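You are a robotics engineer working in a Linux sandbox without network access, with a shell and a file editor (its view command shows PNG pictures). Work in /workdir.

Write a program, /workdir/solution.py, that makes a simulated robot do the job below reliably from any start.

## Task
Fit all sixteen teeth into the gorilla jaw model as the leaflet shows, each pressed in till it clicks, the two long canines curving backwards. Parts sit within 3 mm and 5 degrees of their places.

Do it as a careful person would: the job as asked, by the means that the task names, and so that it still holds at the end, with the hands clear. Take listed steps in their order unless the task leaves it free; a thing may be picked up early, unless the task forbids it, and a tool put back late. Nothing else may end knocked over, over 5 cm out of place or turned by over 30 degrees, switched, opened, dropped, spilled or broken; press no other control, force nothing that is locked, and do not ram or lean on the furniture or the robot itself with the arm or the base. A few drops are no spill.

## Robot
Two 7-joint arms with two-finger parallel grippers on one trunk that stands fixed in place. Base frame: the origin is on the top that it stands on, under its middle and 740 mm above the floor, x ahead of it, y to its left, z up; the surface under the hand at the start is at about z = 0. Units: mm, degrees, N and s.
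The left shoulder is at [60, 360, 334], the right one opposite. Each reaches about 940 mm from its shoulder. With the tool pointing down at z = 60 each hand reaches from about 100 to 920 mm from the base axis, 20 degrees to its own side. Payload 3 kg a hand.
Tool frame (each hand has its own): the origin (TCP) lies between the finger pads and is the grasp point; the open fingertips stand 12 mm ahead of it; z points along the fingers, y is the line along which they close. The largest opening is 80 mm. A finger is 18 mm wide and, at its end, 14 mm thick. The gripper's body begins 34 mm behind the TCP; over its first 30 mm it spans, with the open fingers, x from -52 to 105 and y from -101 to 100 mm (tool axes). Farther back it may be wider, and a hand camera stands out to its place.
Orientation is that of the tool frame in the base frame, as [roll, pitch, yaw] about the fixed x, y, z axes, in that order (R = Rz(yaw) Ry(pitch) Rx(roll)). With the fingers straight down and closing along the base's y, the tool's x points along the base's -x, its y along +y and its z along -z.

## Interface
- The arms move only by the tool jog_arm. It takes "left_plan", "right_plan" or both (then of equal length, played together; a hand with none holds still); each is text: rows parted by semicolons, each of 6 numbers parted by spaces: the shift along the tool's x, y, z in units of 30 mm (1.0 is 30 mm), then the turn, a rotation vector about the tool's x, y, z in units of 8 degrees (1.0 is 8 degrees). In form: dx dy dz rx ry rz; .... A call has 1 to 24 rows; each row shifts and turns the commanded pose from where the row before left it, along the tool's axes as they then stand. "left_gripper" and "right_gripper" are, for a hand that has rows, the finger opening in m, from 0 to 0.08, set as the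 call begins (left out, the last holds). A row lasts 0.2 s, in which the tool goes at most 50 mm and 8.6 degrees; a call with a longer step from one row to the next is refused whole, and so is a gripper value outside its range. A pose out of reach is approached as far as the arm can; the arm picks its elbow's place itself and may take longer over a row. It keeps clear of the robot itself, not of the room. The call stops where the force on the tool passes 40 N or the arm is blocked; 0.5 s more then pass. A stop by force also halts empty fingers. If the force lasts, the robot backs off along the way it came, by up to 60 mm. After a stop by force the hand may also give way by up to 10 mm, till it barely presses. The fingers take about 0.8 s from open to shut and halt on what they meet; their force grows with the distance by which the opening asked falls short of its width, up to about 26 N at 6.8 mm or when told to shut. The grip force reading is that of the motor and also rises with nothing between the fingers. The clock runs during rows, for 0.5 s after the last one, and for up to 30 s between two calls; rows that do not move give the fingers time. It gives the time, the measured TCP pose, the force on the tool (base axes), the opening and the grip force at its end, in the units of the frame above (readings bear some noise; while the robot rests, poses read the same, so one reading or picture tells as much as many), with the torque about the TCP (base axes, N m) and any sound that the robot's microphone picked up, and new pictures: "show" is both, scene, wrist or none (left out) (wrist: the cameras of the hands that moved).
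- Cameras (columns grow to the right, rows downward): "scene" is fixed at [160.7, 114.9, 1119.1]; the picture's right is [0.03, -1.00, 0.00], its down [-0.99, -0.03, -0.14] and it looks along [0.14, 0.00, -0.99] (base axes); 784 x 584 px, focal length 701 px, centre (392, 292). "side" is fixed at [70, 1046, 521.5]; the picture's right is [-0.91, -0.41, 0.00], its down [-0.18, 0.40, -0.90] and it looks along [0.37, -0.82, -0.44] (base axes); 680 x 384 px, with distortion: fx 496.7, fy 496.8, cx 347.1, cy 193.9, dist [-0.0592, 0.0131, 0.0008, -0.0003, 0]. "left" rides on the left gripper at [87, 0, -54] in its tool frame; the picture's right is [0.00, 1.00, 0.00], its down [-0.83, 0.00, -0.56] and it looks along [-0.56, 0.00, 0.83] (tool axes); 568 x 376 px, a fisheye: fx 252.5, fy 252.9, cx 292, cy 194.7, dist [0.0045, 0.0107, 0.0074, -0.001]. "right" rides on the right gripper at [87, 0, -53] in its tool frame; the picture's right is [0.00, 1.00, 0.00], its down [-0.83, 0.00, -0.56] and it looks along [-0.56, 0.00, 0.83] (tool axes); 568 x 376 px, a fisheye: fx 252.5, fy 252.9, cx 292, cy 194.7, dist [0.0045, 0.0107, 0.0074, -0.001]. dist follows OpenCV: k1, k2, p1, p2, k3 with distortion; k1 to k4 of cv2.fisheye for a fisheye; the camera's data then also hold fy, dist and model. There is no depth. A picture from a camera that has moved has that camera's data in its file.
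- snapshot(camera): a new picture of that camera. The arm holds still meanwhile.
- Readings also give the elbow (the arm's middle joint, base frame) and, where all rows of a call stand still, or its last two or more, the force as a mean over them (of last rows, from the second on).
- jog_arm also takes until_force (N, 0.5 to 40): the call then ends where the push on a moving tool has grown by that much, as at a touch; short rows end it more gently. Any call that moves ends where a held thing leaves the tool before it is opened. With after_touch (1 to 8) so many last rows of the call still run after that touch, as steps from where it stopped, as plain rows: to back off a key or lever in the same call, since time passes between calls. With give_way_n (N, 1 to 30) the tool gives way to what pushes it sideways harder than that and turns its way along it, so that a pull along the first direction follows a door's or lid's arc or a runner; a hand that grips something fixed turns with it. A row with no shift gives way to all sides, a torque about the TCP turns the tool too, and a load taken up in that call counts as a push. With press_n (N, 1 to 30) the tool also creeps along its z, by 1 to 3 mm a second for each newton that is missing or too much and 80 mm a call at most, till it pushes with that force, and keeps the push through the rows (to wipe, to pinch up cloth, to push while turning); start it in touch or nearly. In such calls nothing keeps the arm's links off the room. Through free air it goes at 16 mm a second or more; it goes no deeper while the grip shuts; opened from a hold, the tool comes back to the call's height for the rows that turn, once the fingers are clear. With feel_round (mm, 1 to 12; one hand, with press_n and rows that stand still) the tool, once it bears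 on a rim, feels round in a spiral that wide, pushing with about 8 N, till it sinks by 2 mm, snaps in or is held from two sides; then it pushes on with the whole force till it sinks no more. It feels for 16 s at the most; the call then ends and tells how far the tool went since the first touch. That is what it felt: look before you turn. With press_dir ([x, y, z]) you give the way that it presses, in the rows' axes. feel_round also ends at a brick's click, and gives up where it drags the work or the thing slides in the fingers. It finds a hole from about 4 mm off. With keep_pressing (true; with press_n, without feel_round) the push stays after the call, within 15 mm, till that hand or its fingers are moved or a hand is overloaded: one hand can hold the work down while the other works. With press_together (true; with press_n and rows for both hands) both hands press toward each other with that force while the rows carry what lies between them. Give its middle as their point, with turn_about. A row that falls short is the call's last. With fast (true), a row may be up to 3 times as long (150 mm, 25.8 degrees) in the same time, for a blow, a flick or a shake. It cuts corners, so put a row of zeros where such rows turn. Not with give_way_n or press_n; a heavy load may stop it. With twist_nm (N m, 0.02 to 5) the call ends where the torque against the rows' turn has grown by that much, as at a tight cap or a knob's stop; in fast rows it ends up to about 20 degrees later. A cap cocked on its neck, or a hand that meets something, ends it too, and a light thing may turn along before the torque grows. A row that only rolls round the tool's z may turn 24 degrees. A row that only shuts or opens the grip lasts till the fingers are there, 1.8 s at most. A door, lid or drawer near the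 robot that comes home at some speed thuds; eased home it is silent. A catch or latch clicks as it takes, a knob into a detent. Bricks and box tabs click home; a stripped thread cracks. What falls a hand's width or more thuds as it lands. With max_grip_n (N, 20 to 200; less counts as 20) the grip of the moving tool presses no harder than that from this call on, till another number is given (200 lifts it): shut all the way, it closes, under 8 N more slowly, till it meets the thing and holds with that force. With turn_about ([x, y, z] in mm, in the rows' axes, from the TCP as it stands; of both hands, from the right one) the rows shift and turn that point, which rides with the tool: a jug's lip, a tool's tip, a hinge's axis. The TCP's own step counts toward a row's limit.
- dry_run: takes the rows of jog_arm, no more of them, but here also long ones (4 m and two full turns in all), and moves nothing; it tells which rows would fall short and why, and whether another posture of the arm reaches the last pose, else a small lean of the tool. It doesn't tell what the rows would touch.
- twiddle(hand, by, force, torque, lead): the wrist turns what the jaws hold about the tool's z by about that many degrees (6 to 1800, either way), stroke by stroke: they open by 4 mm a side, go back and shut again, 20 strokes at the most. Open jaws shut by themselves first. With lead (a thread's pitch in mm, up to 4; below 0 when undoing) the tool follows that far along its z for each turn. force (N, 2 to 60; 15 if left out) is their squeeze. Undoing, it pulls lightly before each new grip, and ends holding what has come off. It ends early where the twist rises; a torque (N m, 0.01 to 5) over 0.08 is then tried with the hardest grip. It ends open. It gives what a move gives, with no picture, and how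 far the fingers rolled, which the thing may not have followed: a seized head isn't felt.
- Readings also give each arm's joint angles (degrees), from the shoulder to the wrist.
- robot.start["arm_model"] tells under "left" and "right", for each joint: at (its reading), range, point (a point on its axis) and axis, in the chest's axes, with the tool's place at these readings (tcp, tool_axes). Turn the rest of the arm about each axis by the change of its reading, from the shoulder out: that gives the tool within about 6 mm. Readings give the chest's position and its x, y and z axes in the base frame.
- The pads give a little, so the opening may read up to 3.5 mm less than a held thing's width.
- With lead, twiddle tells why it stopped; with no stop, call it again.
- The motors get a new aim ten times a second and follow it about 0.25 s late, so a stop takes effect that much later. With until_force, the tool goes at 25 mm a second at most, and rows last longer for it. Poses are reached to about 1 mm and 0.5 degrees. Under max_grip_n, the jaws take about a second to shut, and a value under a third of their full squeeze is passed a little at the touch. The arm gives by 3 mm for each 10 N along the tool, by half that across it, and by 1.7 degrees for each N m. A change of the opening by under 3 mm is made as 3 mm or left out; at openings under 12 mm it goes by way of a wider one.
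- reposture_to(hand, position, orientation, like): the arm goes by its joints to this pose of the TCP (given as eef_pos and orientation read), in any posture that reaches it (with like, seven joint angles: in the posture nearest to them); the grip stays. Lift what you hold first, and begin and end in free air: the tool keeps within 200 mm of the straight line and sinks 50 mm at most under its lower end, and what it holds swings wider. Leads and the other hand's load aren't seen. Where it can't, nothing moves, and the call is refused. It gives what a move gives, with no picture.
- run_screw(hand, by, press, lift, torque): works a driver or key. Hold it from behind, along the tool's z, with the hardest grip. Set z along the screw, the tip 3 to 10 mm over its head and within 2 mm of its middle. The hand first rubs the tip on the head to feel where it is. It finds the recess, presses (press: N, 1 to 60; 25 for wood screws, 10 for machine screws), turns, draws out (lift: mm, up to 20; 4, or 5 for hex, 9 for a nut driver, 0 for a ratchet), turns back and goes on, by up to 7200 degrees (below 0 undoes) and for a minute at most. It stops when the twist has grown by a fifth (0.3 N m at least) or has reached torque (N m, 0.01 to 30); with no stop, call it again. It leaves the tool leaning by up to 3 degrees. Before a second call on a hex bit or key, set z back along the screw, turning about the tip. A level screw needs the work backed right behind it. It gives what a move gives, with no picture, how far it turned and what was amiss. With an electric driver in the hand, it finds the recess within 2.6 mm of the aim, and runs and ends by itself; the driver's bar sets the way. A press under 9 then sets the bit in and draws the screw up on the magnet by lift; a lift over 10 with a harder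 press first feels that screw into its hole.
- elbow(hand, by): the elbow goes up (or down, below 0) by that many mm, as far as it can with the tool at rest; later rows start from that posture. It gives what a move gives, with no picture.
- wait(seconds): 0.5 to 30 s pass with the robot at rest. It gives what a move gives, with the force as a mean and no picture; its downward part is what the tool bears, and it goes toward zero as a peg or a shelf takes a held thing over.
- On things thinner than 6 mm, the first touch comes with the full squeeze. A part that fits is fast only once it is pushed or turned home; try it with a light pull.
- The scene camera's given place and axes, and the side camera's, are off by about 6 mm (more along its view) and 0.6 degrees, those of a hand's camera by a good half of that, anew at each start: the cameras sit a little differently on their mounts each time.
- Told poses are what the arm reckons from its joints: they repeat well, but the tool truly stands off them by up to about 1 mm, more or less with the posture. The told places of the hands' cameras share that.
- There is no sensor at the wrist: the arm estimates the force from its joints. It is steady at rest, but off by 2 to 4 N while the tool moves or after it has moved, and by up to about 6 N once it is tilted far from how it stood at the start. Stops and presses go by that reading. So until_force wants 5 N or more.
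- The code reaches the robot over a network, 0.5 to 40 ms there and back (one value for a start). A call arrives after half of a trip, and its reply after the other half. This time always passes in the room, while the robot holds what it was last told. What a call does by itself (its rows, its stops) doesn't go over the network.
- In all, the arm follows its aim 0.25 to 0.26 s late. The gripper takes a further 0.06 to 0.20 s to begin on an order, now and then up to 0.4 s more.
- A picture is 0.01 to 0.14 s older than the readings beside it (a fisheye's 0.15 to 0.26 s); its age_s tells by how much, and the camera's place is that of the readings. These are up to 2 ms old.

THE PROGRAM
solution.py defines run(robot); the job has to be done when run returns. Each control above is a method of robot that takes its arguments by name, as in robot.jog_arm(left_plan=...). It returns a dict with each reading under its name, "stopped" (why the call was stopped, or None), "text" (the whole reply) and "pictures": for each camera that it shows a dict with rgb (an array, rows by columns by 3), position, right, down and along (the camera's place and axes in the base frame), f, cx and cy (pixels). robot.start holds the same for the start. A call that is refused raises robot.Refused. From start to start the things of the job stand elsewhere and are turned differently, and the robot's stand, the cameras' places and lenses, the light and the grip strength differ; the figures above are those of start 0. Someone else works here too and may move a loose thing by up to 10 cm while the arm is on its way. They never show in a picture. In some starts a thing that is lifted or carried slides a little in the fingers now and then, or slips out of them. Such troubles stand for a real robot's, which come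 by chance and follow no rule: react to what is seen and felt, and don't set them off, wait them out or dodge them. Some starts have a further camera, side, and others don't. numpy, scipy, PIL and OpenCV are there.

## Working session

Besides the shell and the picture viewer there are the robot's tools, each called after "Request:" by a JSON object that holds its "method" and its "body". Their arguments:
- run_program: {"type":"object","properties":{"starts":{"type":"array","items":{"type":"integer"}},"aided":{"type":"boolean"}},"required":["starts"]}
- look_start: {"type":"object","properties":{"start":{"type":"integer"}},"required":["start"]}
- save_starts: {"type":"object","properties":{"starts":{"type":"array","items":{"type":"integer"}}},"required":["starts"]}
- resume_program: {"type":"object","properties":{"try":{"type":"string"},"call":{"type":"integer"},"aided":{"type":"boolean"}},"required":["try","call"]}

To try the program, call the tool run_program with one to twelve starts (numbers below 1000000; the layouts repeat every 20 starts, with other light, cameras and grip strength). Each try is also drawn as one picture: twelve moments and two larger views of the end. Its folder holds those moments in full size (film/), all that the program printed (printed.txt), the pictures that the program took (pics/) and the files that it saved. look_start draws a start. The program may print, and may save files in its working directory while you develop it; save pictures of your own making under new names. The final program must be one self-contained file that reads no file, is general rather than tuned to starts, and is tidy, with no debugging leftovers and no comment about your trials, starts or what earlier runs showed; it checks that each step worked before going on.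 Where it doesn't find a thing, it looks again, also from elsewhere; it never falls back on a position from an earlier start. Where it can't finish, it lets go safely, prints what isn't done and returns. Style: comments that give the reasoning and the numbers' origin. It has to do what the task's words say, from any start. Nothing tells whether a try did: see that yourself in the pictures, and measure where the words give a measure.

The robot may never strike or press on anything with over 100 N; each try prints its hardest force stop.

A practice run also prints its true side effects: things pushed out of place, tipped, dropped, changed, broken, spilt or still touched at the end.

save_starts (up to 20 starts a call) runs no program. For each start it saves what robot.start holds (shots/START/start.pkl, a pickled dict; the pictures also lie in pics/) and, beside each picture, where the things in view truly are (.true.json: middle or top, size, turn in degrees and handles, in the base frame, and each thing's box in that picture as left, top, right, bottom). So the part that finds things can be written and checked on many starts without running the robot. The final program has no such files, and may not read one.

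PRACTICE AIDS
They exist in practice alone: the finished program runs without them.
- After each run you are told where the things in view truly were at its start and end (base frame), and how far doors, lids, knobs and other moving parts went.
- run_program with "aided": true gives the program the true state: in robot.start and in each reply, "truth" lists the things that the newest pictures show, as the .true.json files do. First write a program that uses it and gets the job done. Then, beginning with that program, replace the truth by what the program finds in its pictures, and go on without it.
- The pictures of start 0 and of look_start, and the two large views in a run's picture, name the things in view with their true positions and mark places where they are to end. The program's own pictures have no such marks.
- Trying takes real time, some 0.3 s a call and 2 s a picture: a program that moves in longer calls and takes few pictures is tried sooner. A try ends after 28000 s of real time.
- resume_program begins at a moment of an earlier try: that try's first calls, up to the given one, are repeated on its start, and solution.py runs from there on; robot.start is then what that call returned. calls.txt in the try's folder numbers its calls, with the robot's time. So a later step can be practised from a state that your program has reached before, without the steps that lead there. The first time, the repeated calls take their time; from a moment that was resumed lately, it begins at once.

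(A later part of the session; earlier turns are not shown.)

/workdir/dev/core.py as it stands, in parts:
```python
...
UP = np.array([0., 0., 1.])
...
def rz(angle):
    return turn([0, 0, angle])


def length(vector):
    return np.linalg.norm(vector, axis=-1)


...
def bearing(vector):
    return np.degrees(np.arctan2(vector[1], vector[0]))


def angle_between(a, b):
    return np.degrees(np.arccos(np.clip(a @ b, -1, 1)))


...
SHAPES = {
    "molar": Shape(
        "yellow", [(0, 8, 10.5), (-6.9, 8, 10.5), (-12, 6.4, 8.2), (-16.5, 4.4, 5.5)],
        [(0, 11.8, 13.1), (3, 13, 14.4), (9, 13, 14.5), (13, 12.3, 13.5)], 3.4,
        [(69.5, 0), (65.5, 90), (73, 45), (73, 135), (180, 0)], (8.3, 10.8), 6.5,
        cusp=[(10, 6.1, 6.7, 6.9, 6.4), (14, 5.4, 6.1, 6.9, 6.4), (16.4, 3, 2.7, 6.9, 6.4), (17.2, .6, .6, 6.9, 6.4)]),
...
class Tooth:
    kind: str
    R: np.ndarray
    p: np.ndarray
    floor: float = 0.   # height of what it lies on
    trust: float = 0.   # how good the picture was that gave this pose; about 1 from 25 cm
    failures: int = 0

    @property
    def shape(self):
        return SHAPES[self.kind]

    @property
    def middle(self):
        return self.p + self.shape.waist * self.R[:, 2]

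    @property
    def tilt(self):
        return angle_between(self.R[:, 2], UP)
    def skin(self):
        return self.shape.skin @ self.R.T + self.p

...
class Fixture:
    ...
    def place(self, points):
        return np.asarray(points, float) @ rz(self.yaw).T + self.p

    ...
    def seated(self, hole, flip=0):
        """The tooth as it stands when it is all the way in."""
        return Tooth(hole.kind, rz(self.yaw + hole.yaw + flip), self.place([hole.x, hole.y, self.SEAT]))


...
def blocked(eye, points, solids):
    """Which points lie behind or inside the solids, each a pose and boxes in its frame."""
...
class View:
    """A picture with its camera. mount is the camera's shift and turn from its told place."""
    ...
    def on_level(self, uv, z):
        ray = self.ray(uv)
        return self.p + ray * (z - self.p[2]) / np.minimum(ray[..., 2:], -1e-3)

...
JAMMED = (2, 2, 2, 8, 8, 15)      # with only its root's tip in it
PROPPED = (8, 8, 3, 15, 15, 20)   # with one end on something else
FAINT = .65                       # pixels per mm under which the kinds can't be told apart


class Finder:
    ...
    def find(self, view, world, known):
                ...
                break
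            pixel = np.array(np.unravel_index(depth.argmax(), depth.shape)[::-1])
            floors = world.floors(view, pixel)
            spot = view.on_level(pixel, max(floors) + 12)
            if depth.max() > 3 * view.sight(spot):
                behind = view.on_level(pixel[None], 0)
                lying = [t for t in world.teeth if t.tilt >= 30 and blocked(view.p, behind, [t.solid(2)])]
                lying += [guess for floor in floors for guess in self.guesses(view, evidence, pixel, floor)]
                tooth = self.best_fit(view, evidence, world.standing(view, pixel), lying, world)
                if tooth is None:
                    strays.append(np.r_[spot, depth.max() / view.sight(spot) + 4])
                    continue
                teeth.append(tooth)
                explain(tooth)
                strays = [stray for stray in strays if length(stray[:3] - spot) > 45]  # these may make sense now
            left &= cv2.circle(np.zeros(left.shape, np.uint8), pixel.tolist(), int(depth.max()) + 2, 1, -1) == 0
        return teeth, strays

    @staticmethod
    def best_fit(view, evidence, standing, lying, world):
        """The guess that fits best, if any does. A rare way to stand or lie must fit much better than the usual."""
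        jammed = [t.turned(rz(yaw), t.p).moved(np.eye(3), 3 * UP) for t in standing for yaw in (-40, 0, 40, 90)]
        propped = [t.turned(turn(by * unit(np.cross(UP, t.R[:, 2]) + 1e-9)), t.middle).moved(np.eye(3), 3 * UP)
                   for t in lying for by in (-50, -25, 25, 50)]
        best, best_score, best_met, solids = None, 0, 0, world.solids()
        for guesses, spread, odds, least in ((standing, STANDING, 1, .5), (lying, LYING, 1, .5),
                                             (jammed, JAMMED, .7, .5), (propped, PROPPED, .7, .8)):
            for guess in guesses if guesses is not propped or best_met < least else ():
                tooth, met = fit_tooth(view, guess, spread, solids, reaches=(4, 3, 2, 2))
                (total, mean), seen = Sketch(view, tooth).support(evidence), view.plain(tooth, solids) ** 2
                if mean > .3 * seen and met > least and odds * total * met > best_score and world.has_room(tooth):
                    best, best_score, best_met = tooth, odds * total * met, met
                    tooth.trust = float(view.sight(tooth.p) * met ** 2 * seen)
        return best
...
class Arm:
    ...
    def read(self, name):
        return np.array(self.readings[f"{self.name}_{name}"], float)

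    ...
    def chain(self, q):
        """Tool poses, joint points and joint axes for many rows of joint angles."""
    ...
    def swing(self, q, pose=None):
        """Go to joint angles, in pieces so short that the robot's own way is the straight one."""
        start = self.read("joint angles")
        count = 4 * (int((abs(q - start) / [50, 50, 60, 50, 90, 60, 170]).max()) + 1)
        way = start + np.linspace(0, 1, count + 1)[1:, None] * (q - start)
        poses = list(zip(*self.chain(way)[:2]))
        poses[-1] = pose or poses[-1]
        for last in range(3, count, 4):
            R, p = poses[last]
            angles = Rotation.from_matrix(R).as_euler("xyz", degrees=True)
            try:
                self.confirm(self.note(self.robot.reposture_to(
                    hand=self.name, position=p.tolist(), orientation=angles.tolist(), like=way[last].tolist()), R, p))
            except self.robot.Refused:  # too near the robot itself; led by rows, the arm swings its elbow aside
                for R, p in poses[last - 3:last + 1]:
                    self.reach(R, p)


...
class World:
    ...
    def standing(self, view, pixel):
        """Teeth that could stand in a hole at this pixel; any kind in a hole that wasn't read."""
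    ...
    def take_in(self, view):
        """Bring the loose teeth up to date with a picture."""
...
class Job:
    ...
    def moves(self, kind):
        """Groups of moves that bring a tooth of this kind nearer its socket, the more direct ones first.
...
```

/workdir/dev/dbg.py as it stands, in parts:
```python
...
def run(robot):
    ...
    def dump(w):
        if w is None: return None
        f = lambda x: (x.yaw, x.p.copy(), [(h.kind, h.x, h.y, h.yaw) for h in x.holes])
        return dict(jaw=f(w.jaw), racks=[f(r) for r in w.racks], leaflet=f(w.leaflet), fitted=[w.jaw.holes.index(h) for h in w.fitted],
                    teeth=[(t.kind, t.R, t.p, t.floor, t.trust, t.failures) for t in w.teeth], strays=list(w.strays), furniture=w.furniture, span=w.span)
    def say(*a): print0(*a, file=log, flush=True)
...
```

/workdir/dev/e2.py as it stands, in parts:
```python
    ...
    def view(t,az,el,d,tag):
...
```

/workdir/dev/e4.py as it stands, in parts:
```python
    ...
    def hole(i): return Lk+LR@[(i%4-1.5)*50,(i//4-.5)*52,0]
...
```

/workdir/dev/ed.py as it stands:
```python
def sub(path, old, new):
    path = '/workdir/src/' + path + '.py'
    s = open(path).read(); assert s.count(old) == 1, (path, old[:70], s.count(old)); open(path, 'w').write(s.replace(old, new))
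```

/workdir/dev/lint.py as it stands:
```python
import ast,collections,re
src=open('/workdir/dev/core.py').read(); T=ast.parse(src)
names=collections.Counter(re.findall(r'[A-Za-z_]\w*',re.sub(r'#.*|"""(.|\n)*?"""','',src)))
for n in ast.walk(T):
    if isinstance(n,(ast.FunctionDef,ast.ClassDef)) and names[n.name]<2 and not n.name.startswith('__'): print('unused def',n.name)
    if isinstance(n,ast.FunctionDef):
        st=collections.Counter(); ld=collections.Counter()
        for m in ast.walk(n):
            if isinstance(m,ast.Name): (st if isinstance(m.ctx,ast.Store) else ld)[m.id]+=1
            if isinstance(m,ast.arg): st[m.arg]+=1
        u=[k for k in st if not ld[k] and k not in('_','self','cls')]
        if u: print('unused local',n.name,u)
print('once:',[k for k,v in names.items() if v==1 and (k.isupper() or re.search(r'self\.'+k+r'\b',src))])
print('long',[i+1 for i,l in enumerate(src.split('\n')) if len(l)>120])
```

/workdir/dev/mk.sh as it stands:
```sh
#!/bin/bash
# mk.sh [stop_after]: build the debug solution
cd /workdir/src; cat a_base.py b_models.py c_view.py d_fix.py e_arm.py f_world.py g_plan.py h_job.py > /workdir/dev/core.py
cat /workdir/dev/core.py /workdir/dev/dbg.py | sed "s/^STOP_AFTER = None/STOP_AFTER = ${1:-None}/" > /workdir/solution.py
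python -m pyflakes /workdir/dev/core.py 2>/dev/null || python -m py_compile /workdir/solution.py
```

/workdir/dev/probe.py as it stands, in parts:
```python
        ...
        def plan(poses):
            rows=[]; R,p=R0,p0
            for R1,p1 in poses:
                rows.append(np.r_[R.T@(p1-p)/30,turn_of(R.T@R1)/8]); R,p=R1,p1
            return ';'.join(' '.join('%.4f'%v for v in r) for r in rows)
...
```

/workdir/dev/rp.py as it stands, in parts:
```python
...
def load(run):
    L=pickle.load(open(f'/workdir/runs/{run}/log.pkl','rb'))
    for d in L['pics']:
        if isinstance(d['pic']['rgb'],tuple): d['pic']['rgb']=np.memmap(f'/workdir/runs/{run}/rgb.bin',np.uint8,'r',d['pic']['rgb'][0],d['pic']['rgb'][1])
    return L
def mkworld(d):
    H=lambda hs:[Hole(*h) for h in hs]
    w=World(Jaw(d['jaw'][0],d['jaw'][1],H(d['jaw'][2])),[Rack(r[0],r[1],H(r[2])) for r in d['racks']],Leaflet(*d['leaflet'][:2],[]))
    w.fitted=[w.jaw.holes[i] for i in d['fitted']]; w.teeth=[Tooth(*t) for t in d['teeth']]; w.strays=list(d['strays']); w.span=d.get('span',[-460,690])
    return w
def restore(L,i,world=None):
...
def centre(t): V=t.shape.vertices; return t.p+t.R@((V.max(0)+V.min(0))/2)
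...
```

```bash
cd /workdir && cat > dev/t48.py <<'E'
import re,glob,numpy as np
rows=[]
for f in sorted(glob.glob('runs/0[34]*/log.txt')):
    calls={int(l.split()[0]):float(l.split()[1]) for l in open(f[:-7]+'calls.txt')}
    last=None
    for l in open(f):
        m=re.match(r'\s+\[(\d+)\] (\w+) (\w+) p=\[([^\]]*)\]',l)
        if m:
            cur=(int(m[1]),m[3],np.array(m[4].split(),float))
            if m[2]=='reposture_to' and last and last[0]==cur[0]-1 and last[1]==cur[1] and cur[0] in calls: rows.append((np.linalg.norm(cur[2]-last[2]),calls[cur[0]]-calls[cur[0]-1]))
            last=cur
a=np.array(rows); print(len(a))
for lo,hi in ((0,10),(10,30),(30,60),(60,100),(100,150),(150,250),(250,400),(400,900)):
    s=a[(a[:,0]>=lo)&(a[:,0]<hi),1]; print(lo,hi,len(s),np.percentile(s,[0,10,25,50]).round(1) if len(s) else '')
E
python dev/t48.py; sed -n '403,416p' runs/039_start203/calls.txt | tr '\n' ';'; echo; sed -n '1231,1252p' runs/039_start203/calls.txt | tr '\n' ';'; grep -n "tilt" src/*.py | cut -c1-175
```

```text
444
0 10 4 [0.6 0.8 1.1 1.2]
10 30 27 [0.8 1.  2.1 2.8]
30 60 77 [0.8 0.9 1.  1.8]
60 100 23 [0.8 1.  1.1 1.9]
100 150 22 [0.9 1.  1.6 1.9]
150 250 33 [1.3 1.5 1.7 1.9]
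250 400 155 [1.6 1.7 1.8 2.2]
400 900 103 [1.7 2.  2.2 2.6]
403 764.6 s reposture_to;404 766.0 s jog_arm;405 766.0 s snapshot;406 768.3 s reposture_to;407 769.6 s jog_arm;408 769.6 s snapshot;409 772.6 s reposture_to;410 774.3 s reposture_to;411 776.4 s jog_arm;412 776.4 s snapshot;413 779.2 s reposture_to;414 781.0 s reposture_to;415 782.4 s reposture_to;416 784.0 s reposture_to;
1231 2373.5 s snapshot;1232 2375.9 s reposture_to;1233 2377.7 s reposture_to;1234 2380.1 s reposture_to;1235 2381.7 s reposture_to;1236 2383.8 s jog_arm;1237 2383.8 s snapshot;1238 2386.0 s reposture_to;1239 2388.4 s reposture_to;1240 2390.0 s reposture_to;1241 2391.3 s jog_arm;1242 2391.3 s snapshot;1243 2393.6 s reposture_to;1244 2394.9 s jog_arm;1245 2394.9 s snapshot;1246 2396.9 s reposture_to;1247 2398.8 s reposture_to;1248 2400.2 s jog_arm;1249 2400.2 s snapshot;1250 2402.3 s reposture_to;1251 2403.6 s jog_arm;1252 2403.7 s snapshot;src/b_models.py:20:    last span has the kind's colour. rests are the (tilt, roll) in which it comes
src/b_models.py:91:    def tilt(self):
src/c_view.py:277:            for (tilt, roll), heading in itertools.product(shape.rests, range(0, 360, 15)):
src/c_view.py:278:                R = rz(heading) @ rx(tilt) @ rz(roll)
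src/c_view.py:351:                lying = [t for t in world.teeth if t.tilt >= 30 and blocked(view.p, behind, [t.solid(2)])]
src/f_world.py:105:        skin = tooth.skin()[(tooth.shape.skin[:, 2] > 0) | (tooth.tilt > 30)]
src/f_world.py:136:        for rack, tooth in itertools.product(self.racks, [t for t in found if t.tilt < 30 and t.trust > .5]):
src/g_plan.py:154:        if tooth.tilt < 125:  # else it would fall back
src/g_plan.py:155:            yield Stop(R, p, cost + abs(tooth.tilt - 80) / 10, hold, 4., tooth)  # at about 80 they lie best
src/g_plan.py:327:            near = tooth.tilt >= 30 and jaw.covers(tooth.middle, 100)  # the hand is about twice that wide
src/h_job.py:418:               for tooth in teeth if tooth.tilt < 30]
src/h_job.py:420:        yield [carry(tooth, self.stand_up, upright_holds if tooth.tilt < 30 else leaning_holds,
src/h_job.py:421:                     partial(rack_stops, seats)) for tooth in teeth if tooth.tilt < 135]
src/h_job.py:422:        yield [topple(tooth) for tooth in teeth if tooth.tilt > 110]  # on its cusps or its blade
src/h_job.py:428:                 if tooth.tilt >= 30 and (seats or tooth.floor)]
```

```bash
cd /workdir && cp -r src /tmp/src_039 && python - <<'E'
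import sys; sys.path.insert(0,'/workdir/dev')
from ed import sub
sub('b_models', """    failures: int = 0

    @property
    def shape""", """    failures: int = 0
    planted: bool = False  # its root is in a hole

    @property
    def shape""")
sub('b_models', """        return Tooth(hole.kind, rz(self.yaw + hole.yaw + flip), self.place([hole.x, hole.y, self.SEAT]))""",
"""        return Tooth(hole.kind, rz(self.yaw + hole.yaw + flip), self.place([hole.x, hole.y, self.SEAT]), planted=True)""")
sub('f_world', "(tooth.shape.skin[:, 2] > 0) | (tooth.tilt > 30)]", "(tooth.shape.skin[:, 2] > 0) | (not tooth.planted)]")
sub('f_world', "[t for t in found if t.tilt < 30 and t.trust > .5]", "[t for t in found if t.planted and t.trust > .5]")
sub('g_plan', "near = tooth.tilt >= 30 and jaw.covers", "near = not tooth.planted and jaw.covers")
sub('h_job', "if tooth.tilt >= 30 and (seats or tooth.floor)]", "if not tooth.planted and (seats or tooth.floor)]")
sub('c_view', "if t.tilt >= 30 and blocked(view.p, behind", "if not t.planted and blocked(view.p, behind")
sub('c_view', """PROPPED = (8, 8, 3, 15, 15, 20)   # with one end on something else
""", """PROPPED = (8, 8, 3, 15, 15, 20)   # with one end on something else
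BALANCED = (8, 8, 2, 8, 8, 20)    # on its root's flat end, as it may land from a fall
""")
sub('c_view', """                tooth = self.best_fit(view, evidence, world.standing(view, pixel), lying, world)
""", """                balanced = [Tooth(kind, rz(yaw), view.on_level(pixel, floor + shape.depth + 10) - 10 * UP, floor)
                            for floor, (kind, shape) in itertools.product(floors, SHAPES.items())
                            for yaw in range(0, 360 // len(shape.flips), 45)]
                tooth = self.best_fit(view, evidence, world.standing(view, pixel), lying, balanced, world)
""")
sub('c_view', "def best_fit(view, evidence, standing, lying, world):", "def best_fit(view, evidence, standing, lying, balanced, world):")
sub('c_view', """                                             (jammed, JAMMED, .7, .5), (propped, PROPPED, .7, .8)):
            for guess in guesses if guesses is not propped or best_met < least else ():
""", """                                             (jammed, JAMMED, .7, .5), (propped, PROPPED, .7, .8),
                                             (balanced, BALANCED, .7, .8)):
            for guess in guesses if best_met < .8 or least < .8 else ():  # the rarest only where the others fail
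""")
sub('e_arm', """        count = 4 * (int((abs(q - start) / [50, 50, 60, 50, 90, 60, 170]).max()) + 1)
""", """        run = length(np.diff(self.chain(np.linspace(start, q, 9))[1], axis=0)).sum()
        # A long piece gets up to 500 mm a second, and would fling a tooth that slips; one of 70 mm, half that.
        count = 4 * (int(max(*abs(q - start) / [50, 50, 60, 50, 90, 60, 170], run / 70 if self.load else 0)) + 1)
""")
E
sed -i 's/t.floor, t.trust, t.failures) for t in w.teeth/t.floor, t.trust, t.failures, t.planted) for t in w.teeth/' dev/dbg.py
sed -i "s/w.teeth=\[Tooth(\*t) for t in d\['teeth'\]\]/w.teeth=[Tooth(*t) if len(t)>6 else Tooth(*t,t[1][2,2]>.866) for t in d['teeth']]/" dev/rp.py
python dev/lint.py; bash dev/mk.sh
cat > dev/t49.py <<'E'
import json,glob
exec(open('/workdir/dev/rp.py').read().split("if __name__")[0])
from PIL import Image
L=load('040_start203'); job,arm,_=restore(L,len(L['pics'])-1,L['world']); w=job.world; P=job.planner
w.fitted=[h for h in w.fitted if length(w.jaw.place([h.x,h.y,0])[:2]-(364,193))>8 and length(w.jaw.place([h.x,h.y,0])[:2]-(290,182))>8]
ims=[]
for k in ('1393_right','1598_right','1587_left','1610_right','1587_right','1598_left','1610_left'):
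    f=f'runs/039_start203/pics/{k}'
    try: d=json.load(open(f+'.json'))
    except OSError: continue
    d['rgb']=np.array(Image.open(f+'.png').convert('RGB')); a=job.arms['right' in k]
    v=View(d,a.mount,a.mat); w.teeth=[]; w.strays=[]; t0=time.time(); w.take_in(v)
    print(k,'%.1fs'%(time.time()-t0),[(t.kind,centre(t),round(t.tilt),round(bearing(t.R[:,0])),t.floor,round(t.trust,2),t.planted) for t in w.teeth],len(w.strays))
    keep=list(w.teeth) or keep
w.teeth=keep; w.strays=[]
for P.daring in (0,2.2):
  for group in job.moves('canine'):
    o=[(s,m) for t,plan,m in group for s in plan(t)]
    if o:
        s,m=min(o,key=lambda x:x[0].cost); print(P.daring,getattr(m,'func',m).__name__,s.arm.name,s.p,'lean %.0f'%angle_between(-s.R[:,2],UP),'y',s.R[:,1],'cost %.1f'%s.cost,'n',len(o),'way',s.way,'press',s.press)
E
python dev/t49.py
```

```text
once: ['INTER_LINEAR', 'MORPH_OPEN', 'DIST_L2', 'TM_CCORR']
long []
1393_right 2.9s [('canine', array([332.2,  52. ,  42.7]), 6, -67, np.float64(10.0), 1.04, False)] 3
1598_right 1.8s [('canine', array([332. ,  52.4,  43.6]), 1, -59, np.float64(10.0), 1.03, False)] 1
1587_left 1.3s [('canine', array([331.8,  55.5,  42.4]), 4, -65, np.float64(10.0), 1.05, False)] 0
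1610_right 3.2s [('canine', array([331. ,  52.7,  42.6]), 12, -63, np.float64(10.0), 1.03, False)] 3
0 shift left [331.8  52.5  46.5] lean 15 y [1.  0.3 0. ] cost 9.8 n 40 way None press 0.0
0 drag left [336.1  65.9  79.4] lean 45 y [ 1. -0.  0.] cost 7.9 n 416 way [-10.4 -38.6   0. ] press 2.0
2.2 shift left [331.8  52.5  46.5] lean 15 y [1.  0.3 0. ] cost 9.8 n 40 way None press 0.0
2.2 drag left [336.1  65.9  79.4] lean 45 y [ 1. -0.  0.] cost 7.9 n 368 way [-10.4 -38.6   0. ] press 2.0
```

```bash
cd /workdir; bash dev/mk.sh; python dev/lint.py; wc -l solution.py dev/core.py; diff dev/final_039.py dev/core.py
```

```text
once: ['INTER_LINEAR', 'MORPH_OPEN', 'DIST_L2', 'TM_CCORR']
long []
  2238 solution.py
  2096 dev/core.py
  4334 total
164a165
>     planted: bool = False  # its root is in a hole
223c224
<         return Tooth(hole.kind, rz(self.yaw + hole.yaw + flip), self.place([hole.x, hole.y, self.SEAT]))
---
>         return Tooth(hole.kind, rz(self.yaw + hole.yaw + flip), self.place([hole.x, hole.y, self.SEAT]), planted=True)
513a515
> BALANCED = (8, 8, 2, 8, 8, 20)    # on its root's flat end, as it may land from a fall
598c600
<                 lying = [t for t in world.teeth if t.tilt >= 30 and blocked(view.p, behind, [t.solid(2)])]
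---
>                 lying = [t for t in world.teeth if not t.planted and blocked(view.p, behind, [t.solid(2)])]
600c602,605
<                 tooth = self.best_fit(view, evidence, world.standing(view, pixel), lying, world)
---
>                 balanced = [Tooth(kind, rz(yaw), view.on_level(pixel, floor + shape.depth + 10) - 10 * UP, floor)
>                             for floor, (kind, shape) in itertools.product(floors, SHAPES.items())
>                             for yaw in range(0, 360 // len(shape.flips), 45)]
>                 tooth = self.best_fit(view, evidence, world.standing(view, pixel), lying, balanced, world)
611c616
<     def best_fit(view, evidence, standing, lying, world):
---
>     def best_fit(view, evidence, standing, lying, balanced, world):
618,619c623,625
<                                              (jammed, JAMMED, .7, .5), (propped, PROPPED, .7, .8)):
<             for guess in guesses if guesses is not propped or best_met < least else ():
---
>                                              (jammed, JAMMED, .7, .5), (propped, PROPPED, .7, .8),
>                                              (balanced, BALANCED, .7, .8)):
>             for guess in guesses if best_met < .8 or least < .8 else ():  # the rarest only where the others fail
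1010c1016,1018
<         count = 4 * (int((abs(q - start) / [50, 50, 60, 50, 90, 60, 170]).max()) + 1)
---
>         run = length(np.diff(self.chain(np.linspace(start, q, 9))[1], axis=0)).sum()
>         # A long piece gets up to 500 mm a second, and would fling a tooth that slips; one of 70 mm, half that.
>         count = 4 * (int(max(*abs(q - start) / [50, 50, 60, 50, 90, 60, 170], run / 70 if self.load else 0)) + 1)
1129c1137
<         skin = tooth.skin()[(tooth.shape.skin[:, 2] > 0) | (tooth.tilt > 30)]
---
>         skin = tooth.skin()[(tooth.shape.skin[:, 2] > 0) | (not tooth.planted)]
1160c1168
<         for rack, tooth in itertools.product(self.racks, [t for t in found if t.tilt < 30 and t.trust > .5]):
---
>         for rack, tooth in itertools.product(self.racks, [t for t in found if t.planted and t.trust > .5]):
1490c1498
<             near = tooth.tilt >= 30 and jaw.covers(tooth.middle, 100)  # the hand is about twice that wide
---
>             near = not tooth.planted and jaw.covers(tooth.middle, 100)  # the hand is about twice that wide
2017c2025
<                  if tooth.tilt >= 30 and (seats or tooth.floor)]
---
>                  if not tooth.planted and (seats or tooth.floor)]
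```

```bash
cd /workdir; sed -n 500,650p dev/core.py; grep -n "tilt" dev/core.py
```

```text
        points, normals, off, found = Sketch(view, tooth).edges(reach, [*solids, *view.hand])
        slopes = view.slopes(points, normals)
        J = np.hstack([slopes, np.radians(np.cross(points - tooth.middle, slopes))])
        weight = found * edge_weight(off, reach) / 4  # neighbouring points err alike: four count as one
        back = np.r_[guess.middle - tooth.middle, turn_of(guess.R @ tooth.R.T)]
        change = np.linalg.solve(prior + J.T @ (J * weight[:, None]), prior @ back + J.T @ (weight * off))
        met = (found & (abs(off) < max(1, .6 * view.sight(tooth.p)))).sum() / max(len(off), 15)
        tooth = tooth.turned(turn(change[3:]), tooth.middle).moved(np.eye(3), change[:3])
    return tooth, met


LYING = (8, 8, .8, 5, 5, 20)      # only its place on the floor and its heading are open
STANDING = (1, 1, .4, 3, 3, 3)    # the play of a tooth in its hole
JAMMED = (2, 2, 2, 8, 8, 15)      # with only its root's tip in it
PROPPED = (8, 8, 3, 15, 15, 20)   # with one end on something else
BALANCED = (8, 8, 2, 8, 8, 20)    # on its root's flat end, as it may land from a fall
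FAINT = .65                       # pixels per mm under which the kinds can't be told apart


class Finder:
    """Finds lying teeth by comparing the picture with drawings of every way that they can lie."""
    CELL, SIDE, SHIFT = 2., 41, 6  # drawings of 41 cells of 2 mm hold a canine; they slide 6 cells each way

    def __init__(self):
        self.poses, self.banks = [], {}
        for kind, shape in SHAPES.items():
            for (tilt, roll), heading in itertools.product(shape.rests, range(0, 360, 15)):
                R = rz(heading) @ rx(tilt) @ rz(roll)
                p = -shape.waist * R[:, 2] * (1, 1, 0) - (shape.vertices @ R[2]).min() * UP
                self.poses.append(Tooth(kind, R, p))

    def bank(self, slope):
        """The drawings as seen along +y, looking down by slope."""
        if slope not in self.banks:
            axes, images = rx(-90 - slope), []
            for tooth in self.poses:
                uv = (tooth.shape.vertices @ tooth.R.T + tooth.p - tooth.middle) @ axes[:, :2] / self.CELL
                images.append(draw(tooth.shape, uv + self.SIDE // 2, -axes[:, 2] @ tooth.R[:, 2], (self.SIDE,) * 2)[0])
            self.banks[slope] = np.array(images)[:, None] == np.arange(2, len(LABELS))[:, None, None]
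        return np.float32(self.banks[slope].reshape(len(self.poses), -1))

    def guesses(self, view, evidence, pixel, floor):
        """The drawings that best explain the picture round a pixel, as teeth on that floor."""
        ray = view.ray(pixel)
        facing, slope = rz(bearing(ray) - 90), np.degrees(np.arcsin(-ray[2]))
        axes = (facing @ rx(-90 - slope))[:, :2]
        cells = np.arange(-(self.SIDE // 2) - self.SHIFT, self.SIDE // 2 + self.SHIFT + 1) * self.CELL
        plane = view.on_level(pixel, floor + 12) + np.dstack(np.meshgrid(cells, cells)) @ axes.T
        uv = view.project(plane)
        patch = np.array([sample(np.ascontiguousarray(evidence[..., i]), uv) for i in range(2, len(LABELS))])
        windows = np.lib.stride_tricks.sliding_window_view(patch, (self.SIDE, self.SIDE), (1, 2))
        count = 2 * self.SHIFT + 1
        scores = windows.transpose(1, 2, 0, 3, 4).reshape(count * count, -1) @ self.bank(15 * round(slope / 15)).T
        picked = []
        for i in np.argsort(-scores.max(0)):
            tooth = self.poses[i]
            if len(picked) == 5 or scores[:, i].max() < .6 * scores.max():
                break
            # A few unlike ones: no more than three of a kind, and none that only differs by a step in heading.
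            alike = [t for t in picked if t.kind == tooth.kind]
            if len(alike) < 3 and all(length(turn_of(facing @ tooth.R @ t.R.T)) > 32 for t in alike):
                row, column = np.array(divmod(scores[:, i].argmax(), count)) + self.SIDE // 2
                middle = view.on_level(uv[row, column], floor + tooth.middle[2])
                picked.append(replace(tooth.moved(facing, middle - tooth.middle), floor=floor))
        return picked

    def find(self, view, world, known):
        """The loose teeth in a view, save the known ones, and balls for what looks like tooth but fits none."""
        evidence, teeth, strays = view.evidence.copy(), [], []
        left = cv2.morphologyEx(np.uint8(view.shows["ivory"] > .5), cv2.MORPH_OPEN, np.ones((3, 3))) > 0
        points = view.on_level(np.argwhere(left)[:, ::-1], 0)
        pale = world.pale_solids()
        before = [tooth.solid(2) for tooth in world.teeth if view.plain(tooth, pale) > .5]  # ivory on ivory
        left[left] = (world.on_table(points) & (view.sight(points) > FAINT) & view.frames(points)
                      & ~blocked(view.p, points, view.hand)
                      & (~blocked(view.p, points, pale) | blocked(view.p, points, before)))

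        def explain(tooth):
            rows, columns, _ = Sketch(view, tooth).pixels()
            evidence[rows, columns] = np.minimum(evidence[rows, columns], -.2)
            covered = np.zeros(left.shape, np.uint8)
            covered[rows, columns] = 1
            left[cv2.dilate(covered, np.ones((5, 5))) > 0] = False

        for tooth in known:
            explain(tooth)
        for _ in range(40):
            untried = np.uint8(left)
            for stray in strays:
                radius = int(stray[3] * view.sight(stray[:3]))
                cv2.circle(untried, np.int32(view.project(stray[:3])).tolist(), radius, 0, -1)
            # Begin at the thickest patch of ivory; even an incisor on its side is 10 mm wide.
            depth = cv2.distanceTransform(untried, cv2.DIST_L2, 3)
            if depth.max() < 2.5:
                break
            pixel = np.array(np.unravel_index(depth.argmax(), depth.shape)[::-1])
            floors = world.floors(view, pixel)
            spot = view.on_level(pixel, max(floors) + 12)
            if depth.max() > 3 * view.sight(spot):
                behind = view.on_level(pixel[None], 0)
                lying = [t for t in world.teeth if not t.planted and blocked(view.p, behind, [t.solid(2)])]
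                lying += [guess for floor in floors for guess in self.guesses(view, evidence, pixel, floor)]
                balanced = [Tooth(kind, rz(yaw), view.on_level(pixel, floor + shape.depth + 10) - 10 * UP, floor)
                            for floor, (kind, shape) in itertools.product(floors, SHAPES.items())
                            for yaw in range(0, 360 // len(shape.flips), 45)]
                tooth = self.best_fit(view, evidence, world.standing(view, pixel), lying, balanced, world)
                if tooth is None:
                    strays.append(np.r_[spot, depth.max() / view.sight(spot) + 4])
                    continue
                teeth.append(tooth)
                explain(tooth)
                strays = [stray for stray in strays if length(stray[:3] - spot) > 45]  # these may make sense now
            left &= cv2.circle(np.zeros(left.shape, np.uint8), pixel.tolist(), int(depth.max()) + 2, 1, -1) == 0
        return teeth, strays

    @staticmethod
    def best_fit(view, evidence, standing, lying, balanced, world):
        """The guess that fits best, if any does. A rare way to stand or lie must fit much better than the usual."""
        jammed = [t.turned(rz(yaw), t.p).moved(np.eye(3), 3 * UP) for t in standing for yaw in (-40, 0, 40, 90)]
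        propped = [t.turned(turn(by * unit(np.cross(UP, t.R[:, 2]) + 1e-9)), t.middle).moved(np.eye(3), 3 * UP)
                   for t in lying for by in (-50, -25, 25, 50)]
        best, best_score, best_met, solids = None, 0, 0, world.solids()
        for guesses, spread, odds, least in ((standing, STANDING, 1, .5), (lying, LYING, 1, .5),
                                             (jammed, JAMMED, .7, .5), (propped, PROPPED, .7, .8),
                                             (balanced, BALANCED, .7, .8)):
            for guess in guesses if best_met < .8 or least < .8 else ():  # the rarest only where the others fail
                tooth, met = fit_tooth(view, guess, spread, solids, reaches=(4, 3, 2, 2))
                (total, mean), seen = Sketch(view, tooth).support(evidence), view.plain(tooth, solids) ** 2
                if mean > .3 * seen and met > least and odds * total * met > best_score and world.has_room(tooth):
                    best, best_score, best_met = tooth, odds * total * met, met
                    tooth.trust = float(view.sight(tooth.p) * met ** 2 * seen)
        return best
# ---------------------------------------------------------------- finding the jaw, the racks and the leaflet

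class Leaflet(Fixture):
    """An A3 board on a stand. Origin in the middle of its foot; it leans back along x by 30 degrees or more."""
    HALF, DEPTH = np.array([0, 215]), 215.
    SKIN = np.vstack([grid(np.linspace(0, 300, 31), np.linspace(-215, 215, 44)) @ [[.5, 0, .866], [0, 1, 0]],
                      [(x, y, z) for x, y, z in grid(np.arange(20, DEPTH, 15), [-215, 215], np.arange(0, 260, 15))
                       if z < 1.73 * x]])


def inside(xy, low, high, margin=0):
    return ((xy > np.array(low)[:2] - margin) & (xy < np.array(high)[:2] + margin)).all(-1)


def stencils(sort):
    """What to expect from above: rows of height, materials, and weights for points round the origin."""
    def solid(blocks, rim):
        return lambda xy: (2 * np.any([inside(xy, *b) for b in blocks], 0)
                           - 1. * np.any([inside(xy, *b, rim) for b in blocks], 0))
104:    last span has the kind's colour. rests are the (tilt, roll) in which it comes
176:    def tilt(self):
526:            for (tilt, roll), heading in itertools.product(shape.rests, range(0, 360, 15)):
527:                R = rz(heading) @ rx(tilt) @ rz(roll)
1325:        if tooth.tilt < 125:  # else it would fall back
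1326:            yield Stop(R, p, cost + abs(tooth.tilt - 80) / 10, hold, 4., tooth)  # at about 80 they lie best
2015:               for tooth in teeth if tooth.tilt < 30]
2017:        yield [carry(tooth, self.stand_up, upright_holds if tooth.tilt < 30 else leaning_holds,
2018:                     partial(rack_stops, seats)) for tooth in teeth if tooth.tilt < 135]
2019:        yield [topple(tooth) for tooth in teeth if tooth.tilt > 110]  # on its cusps or its blade
```

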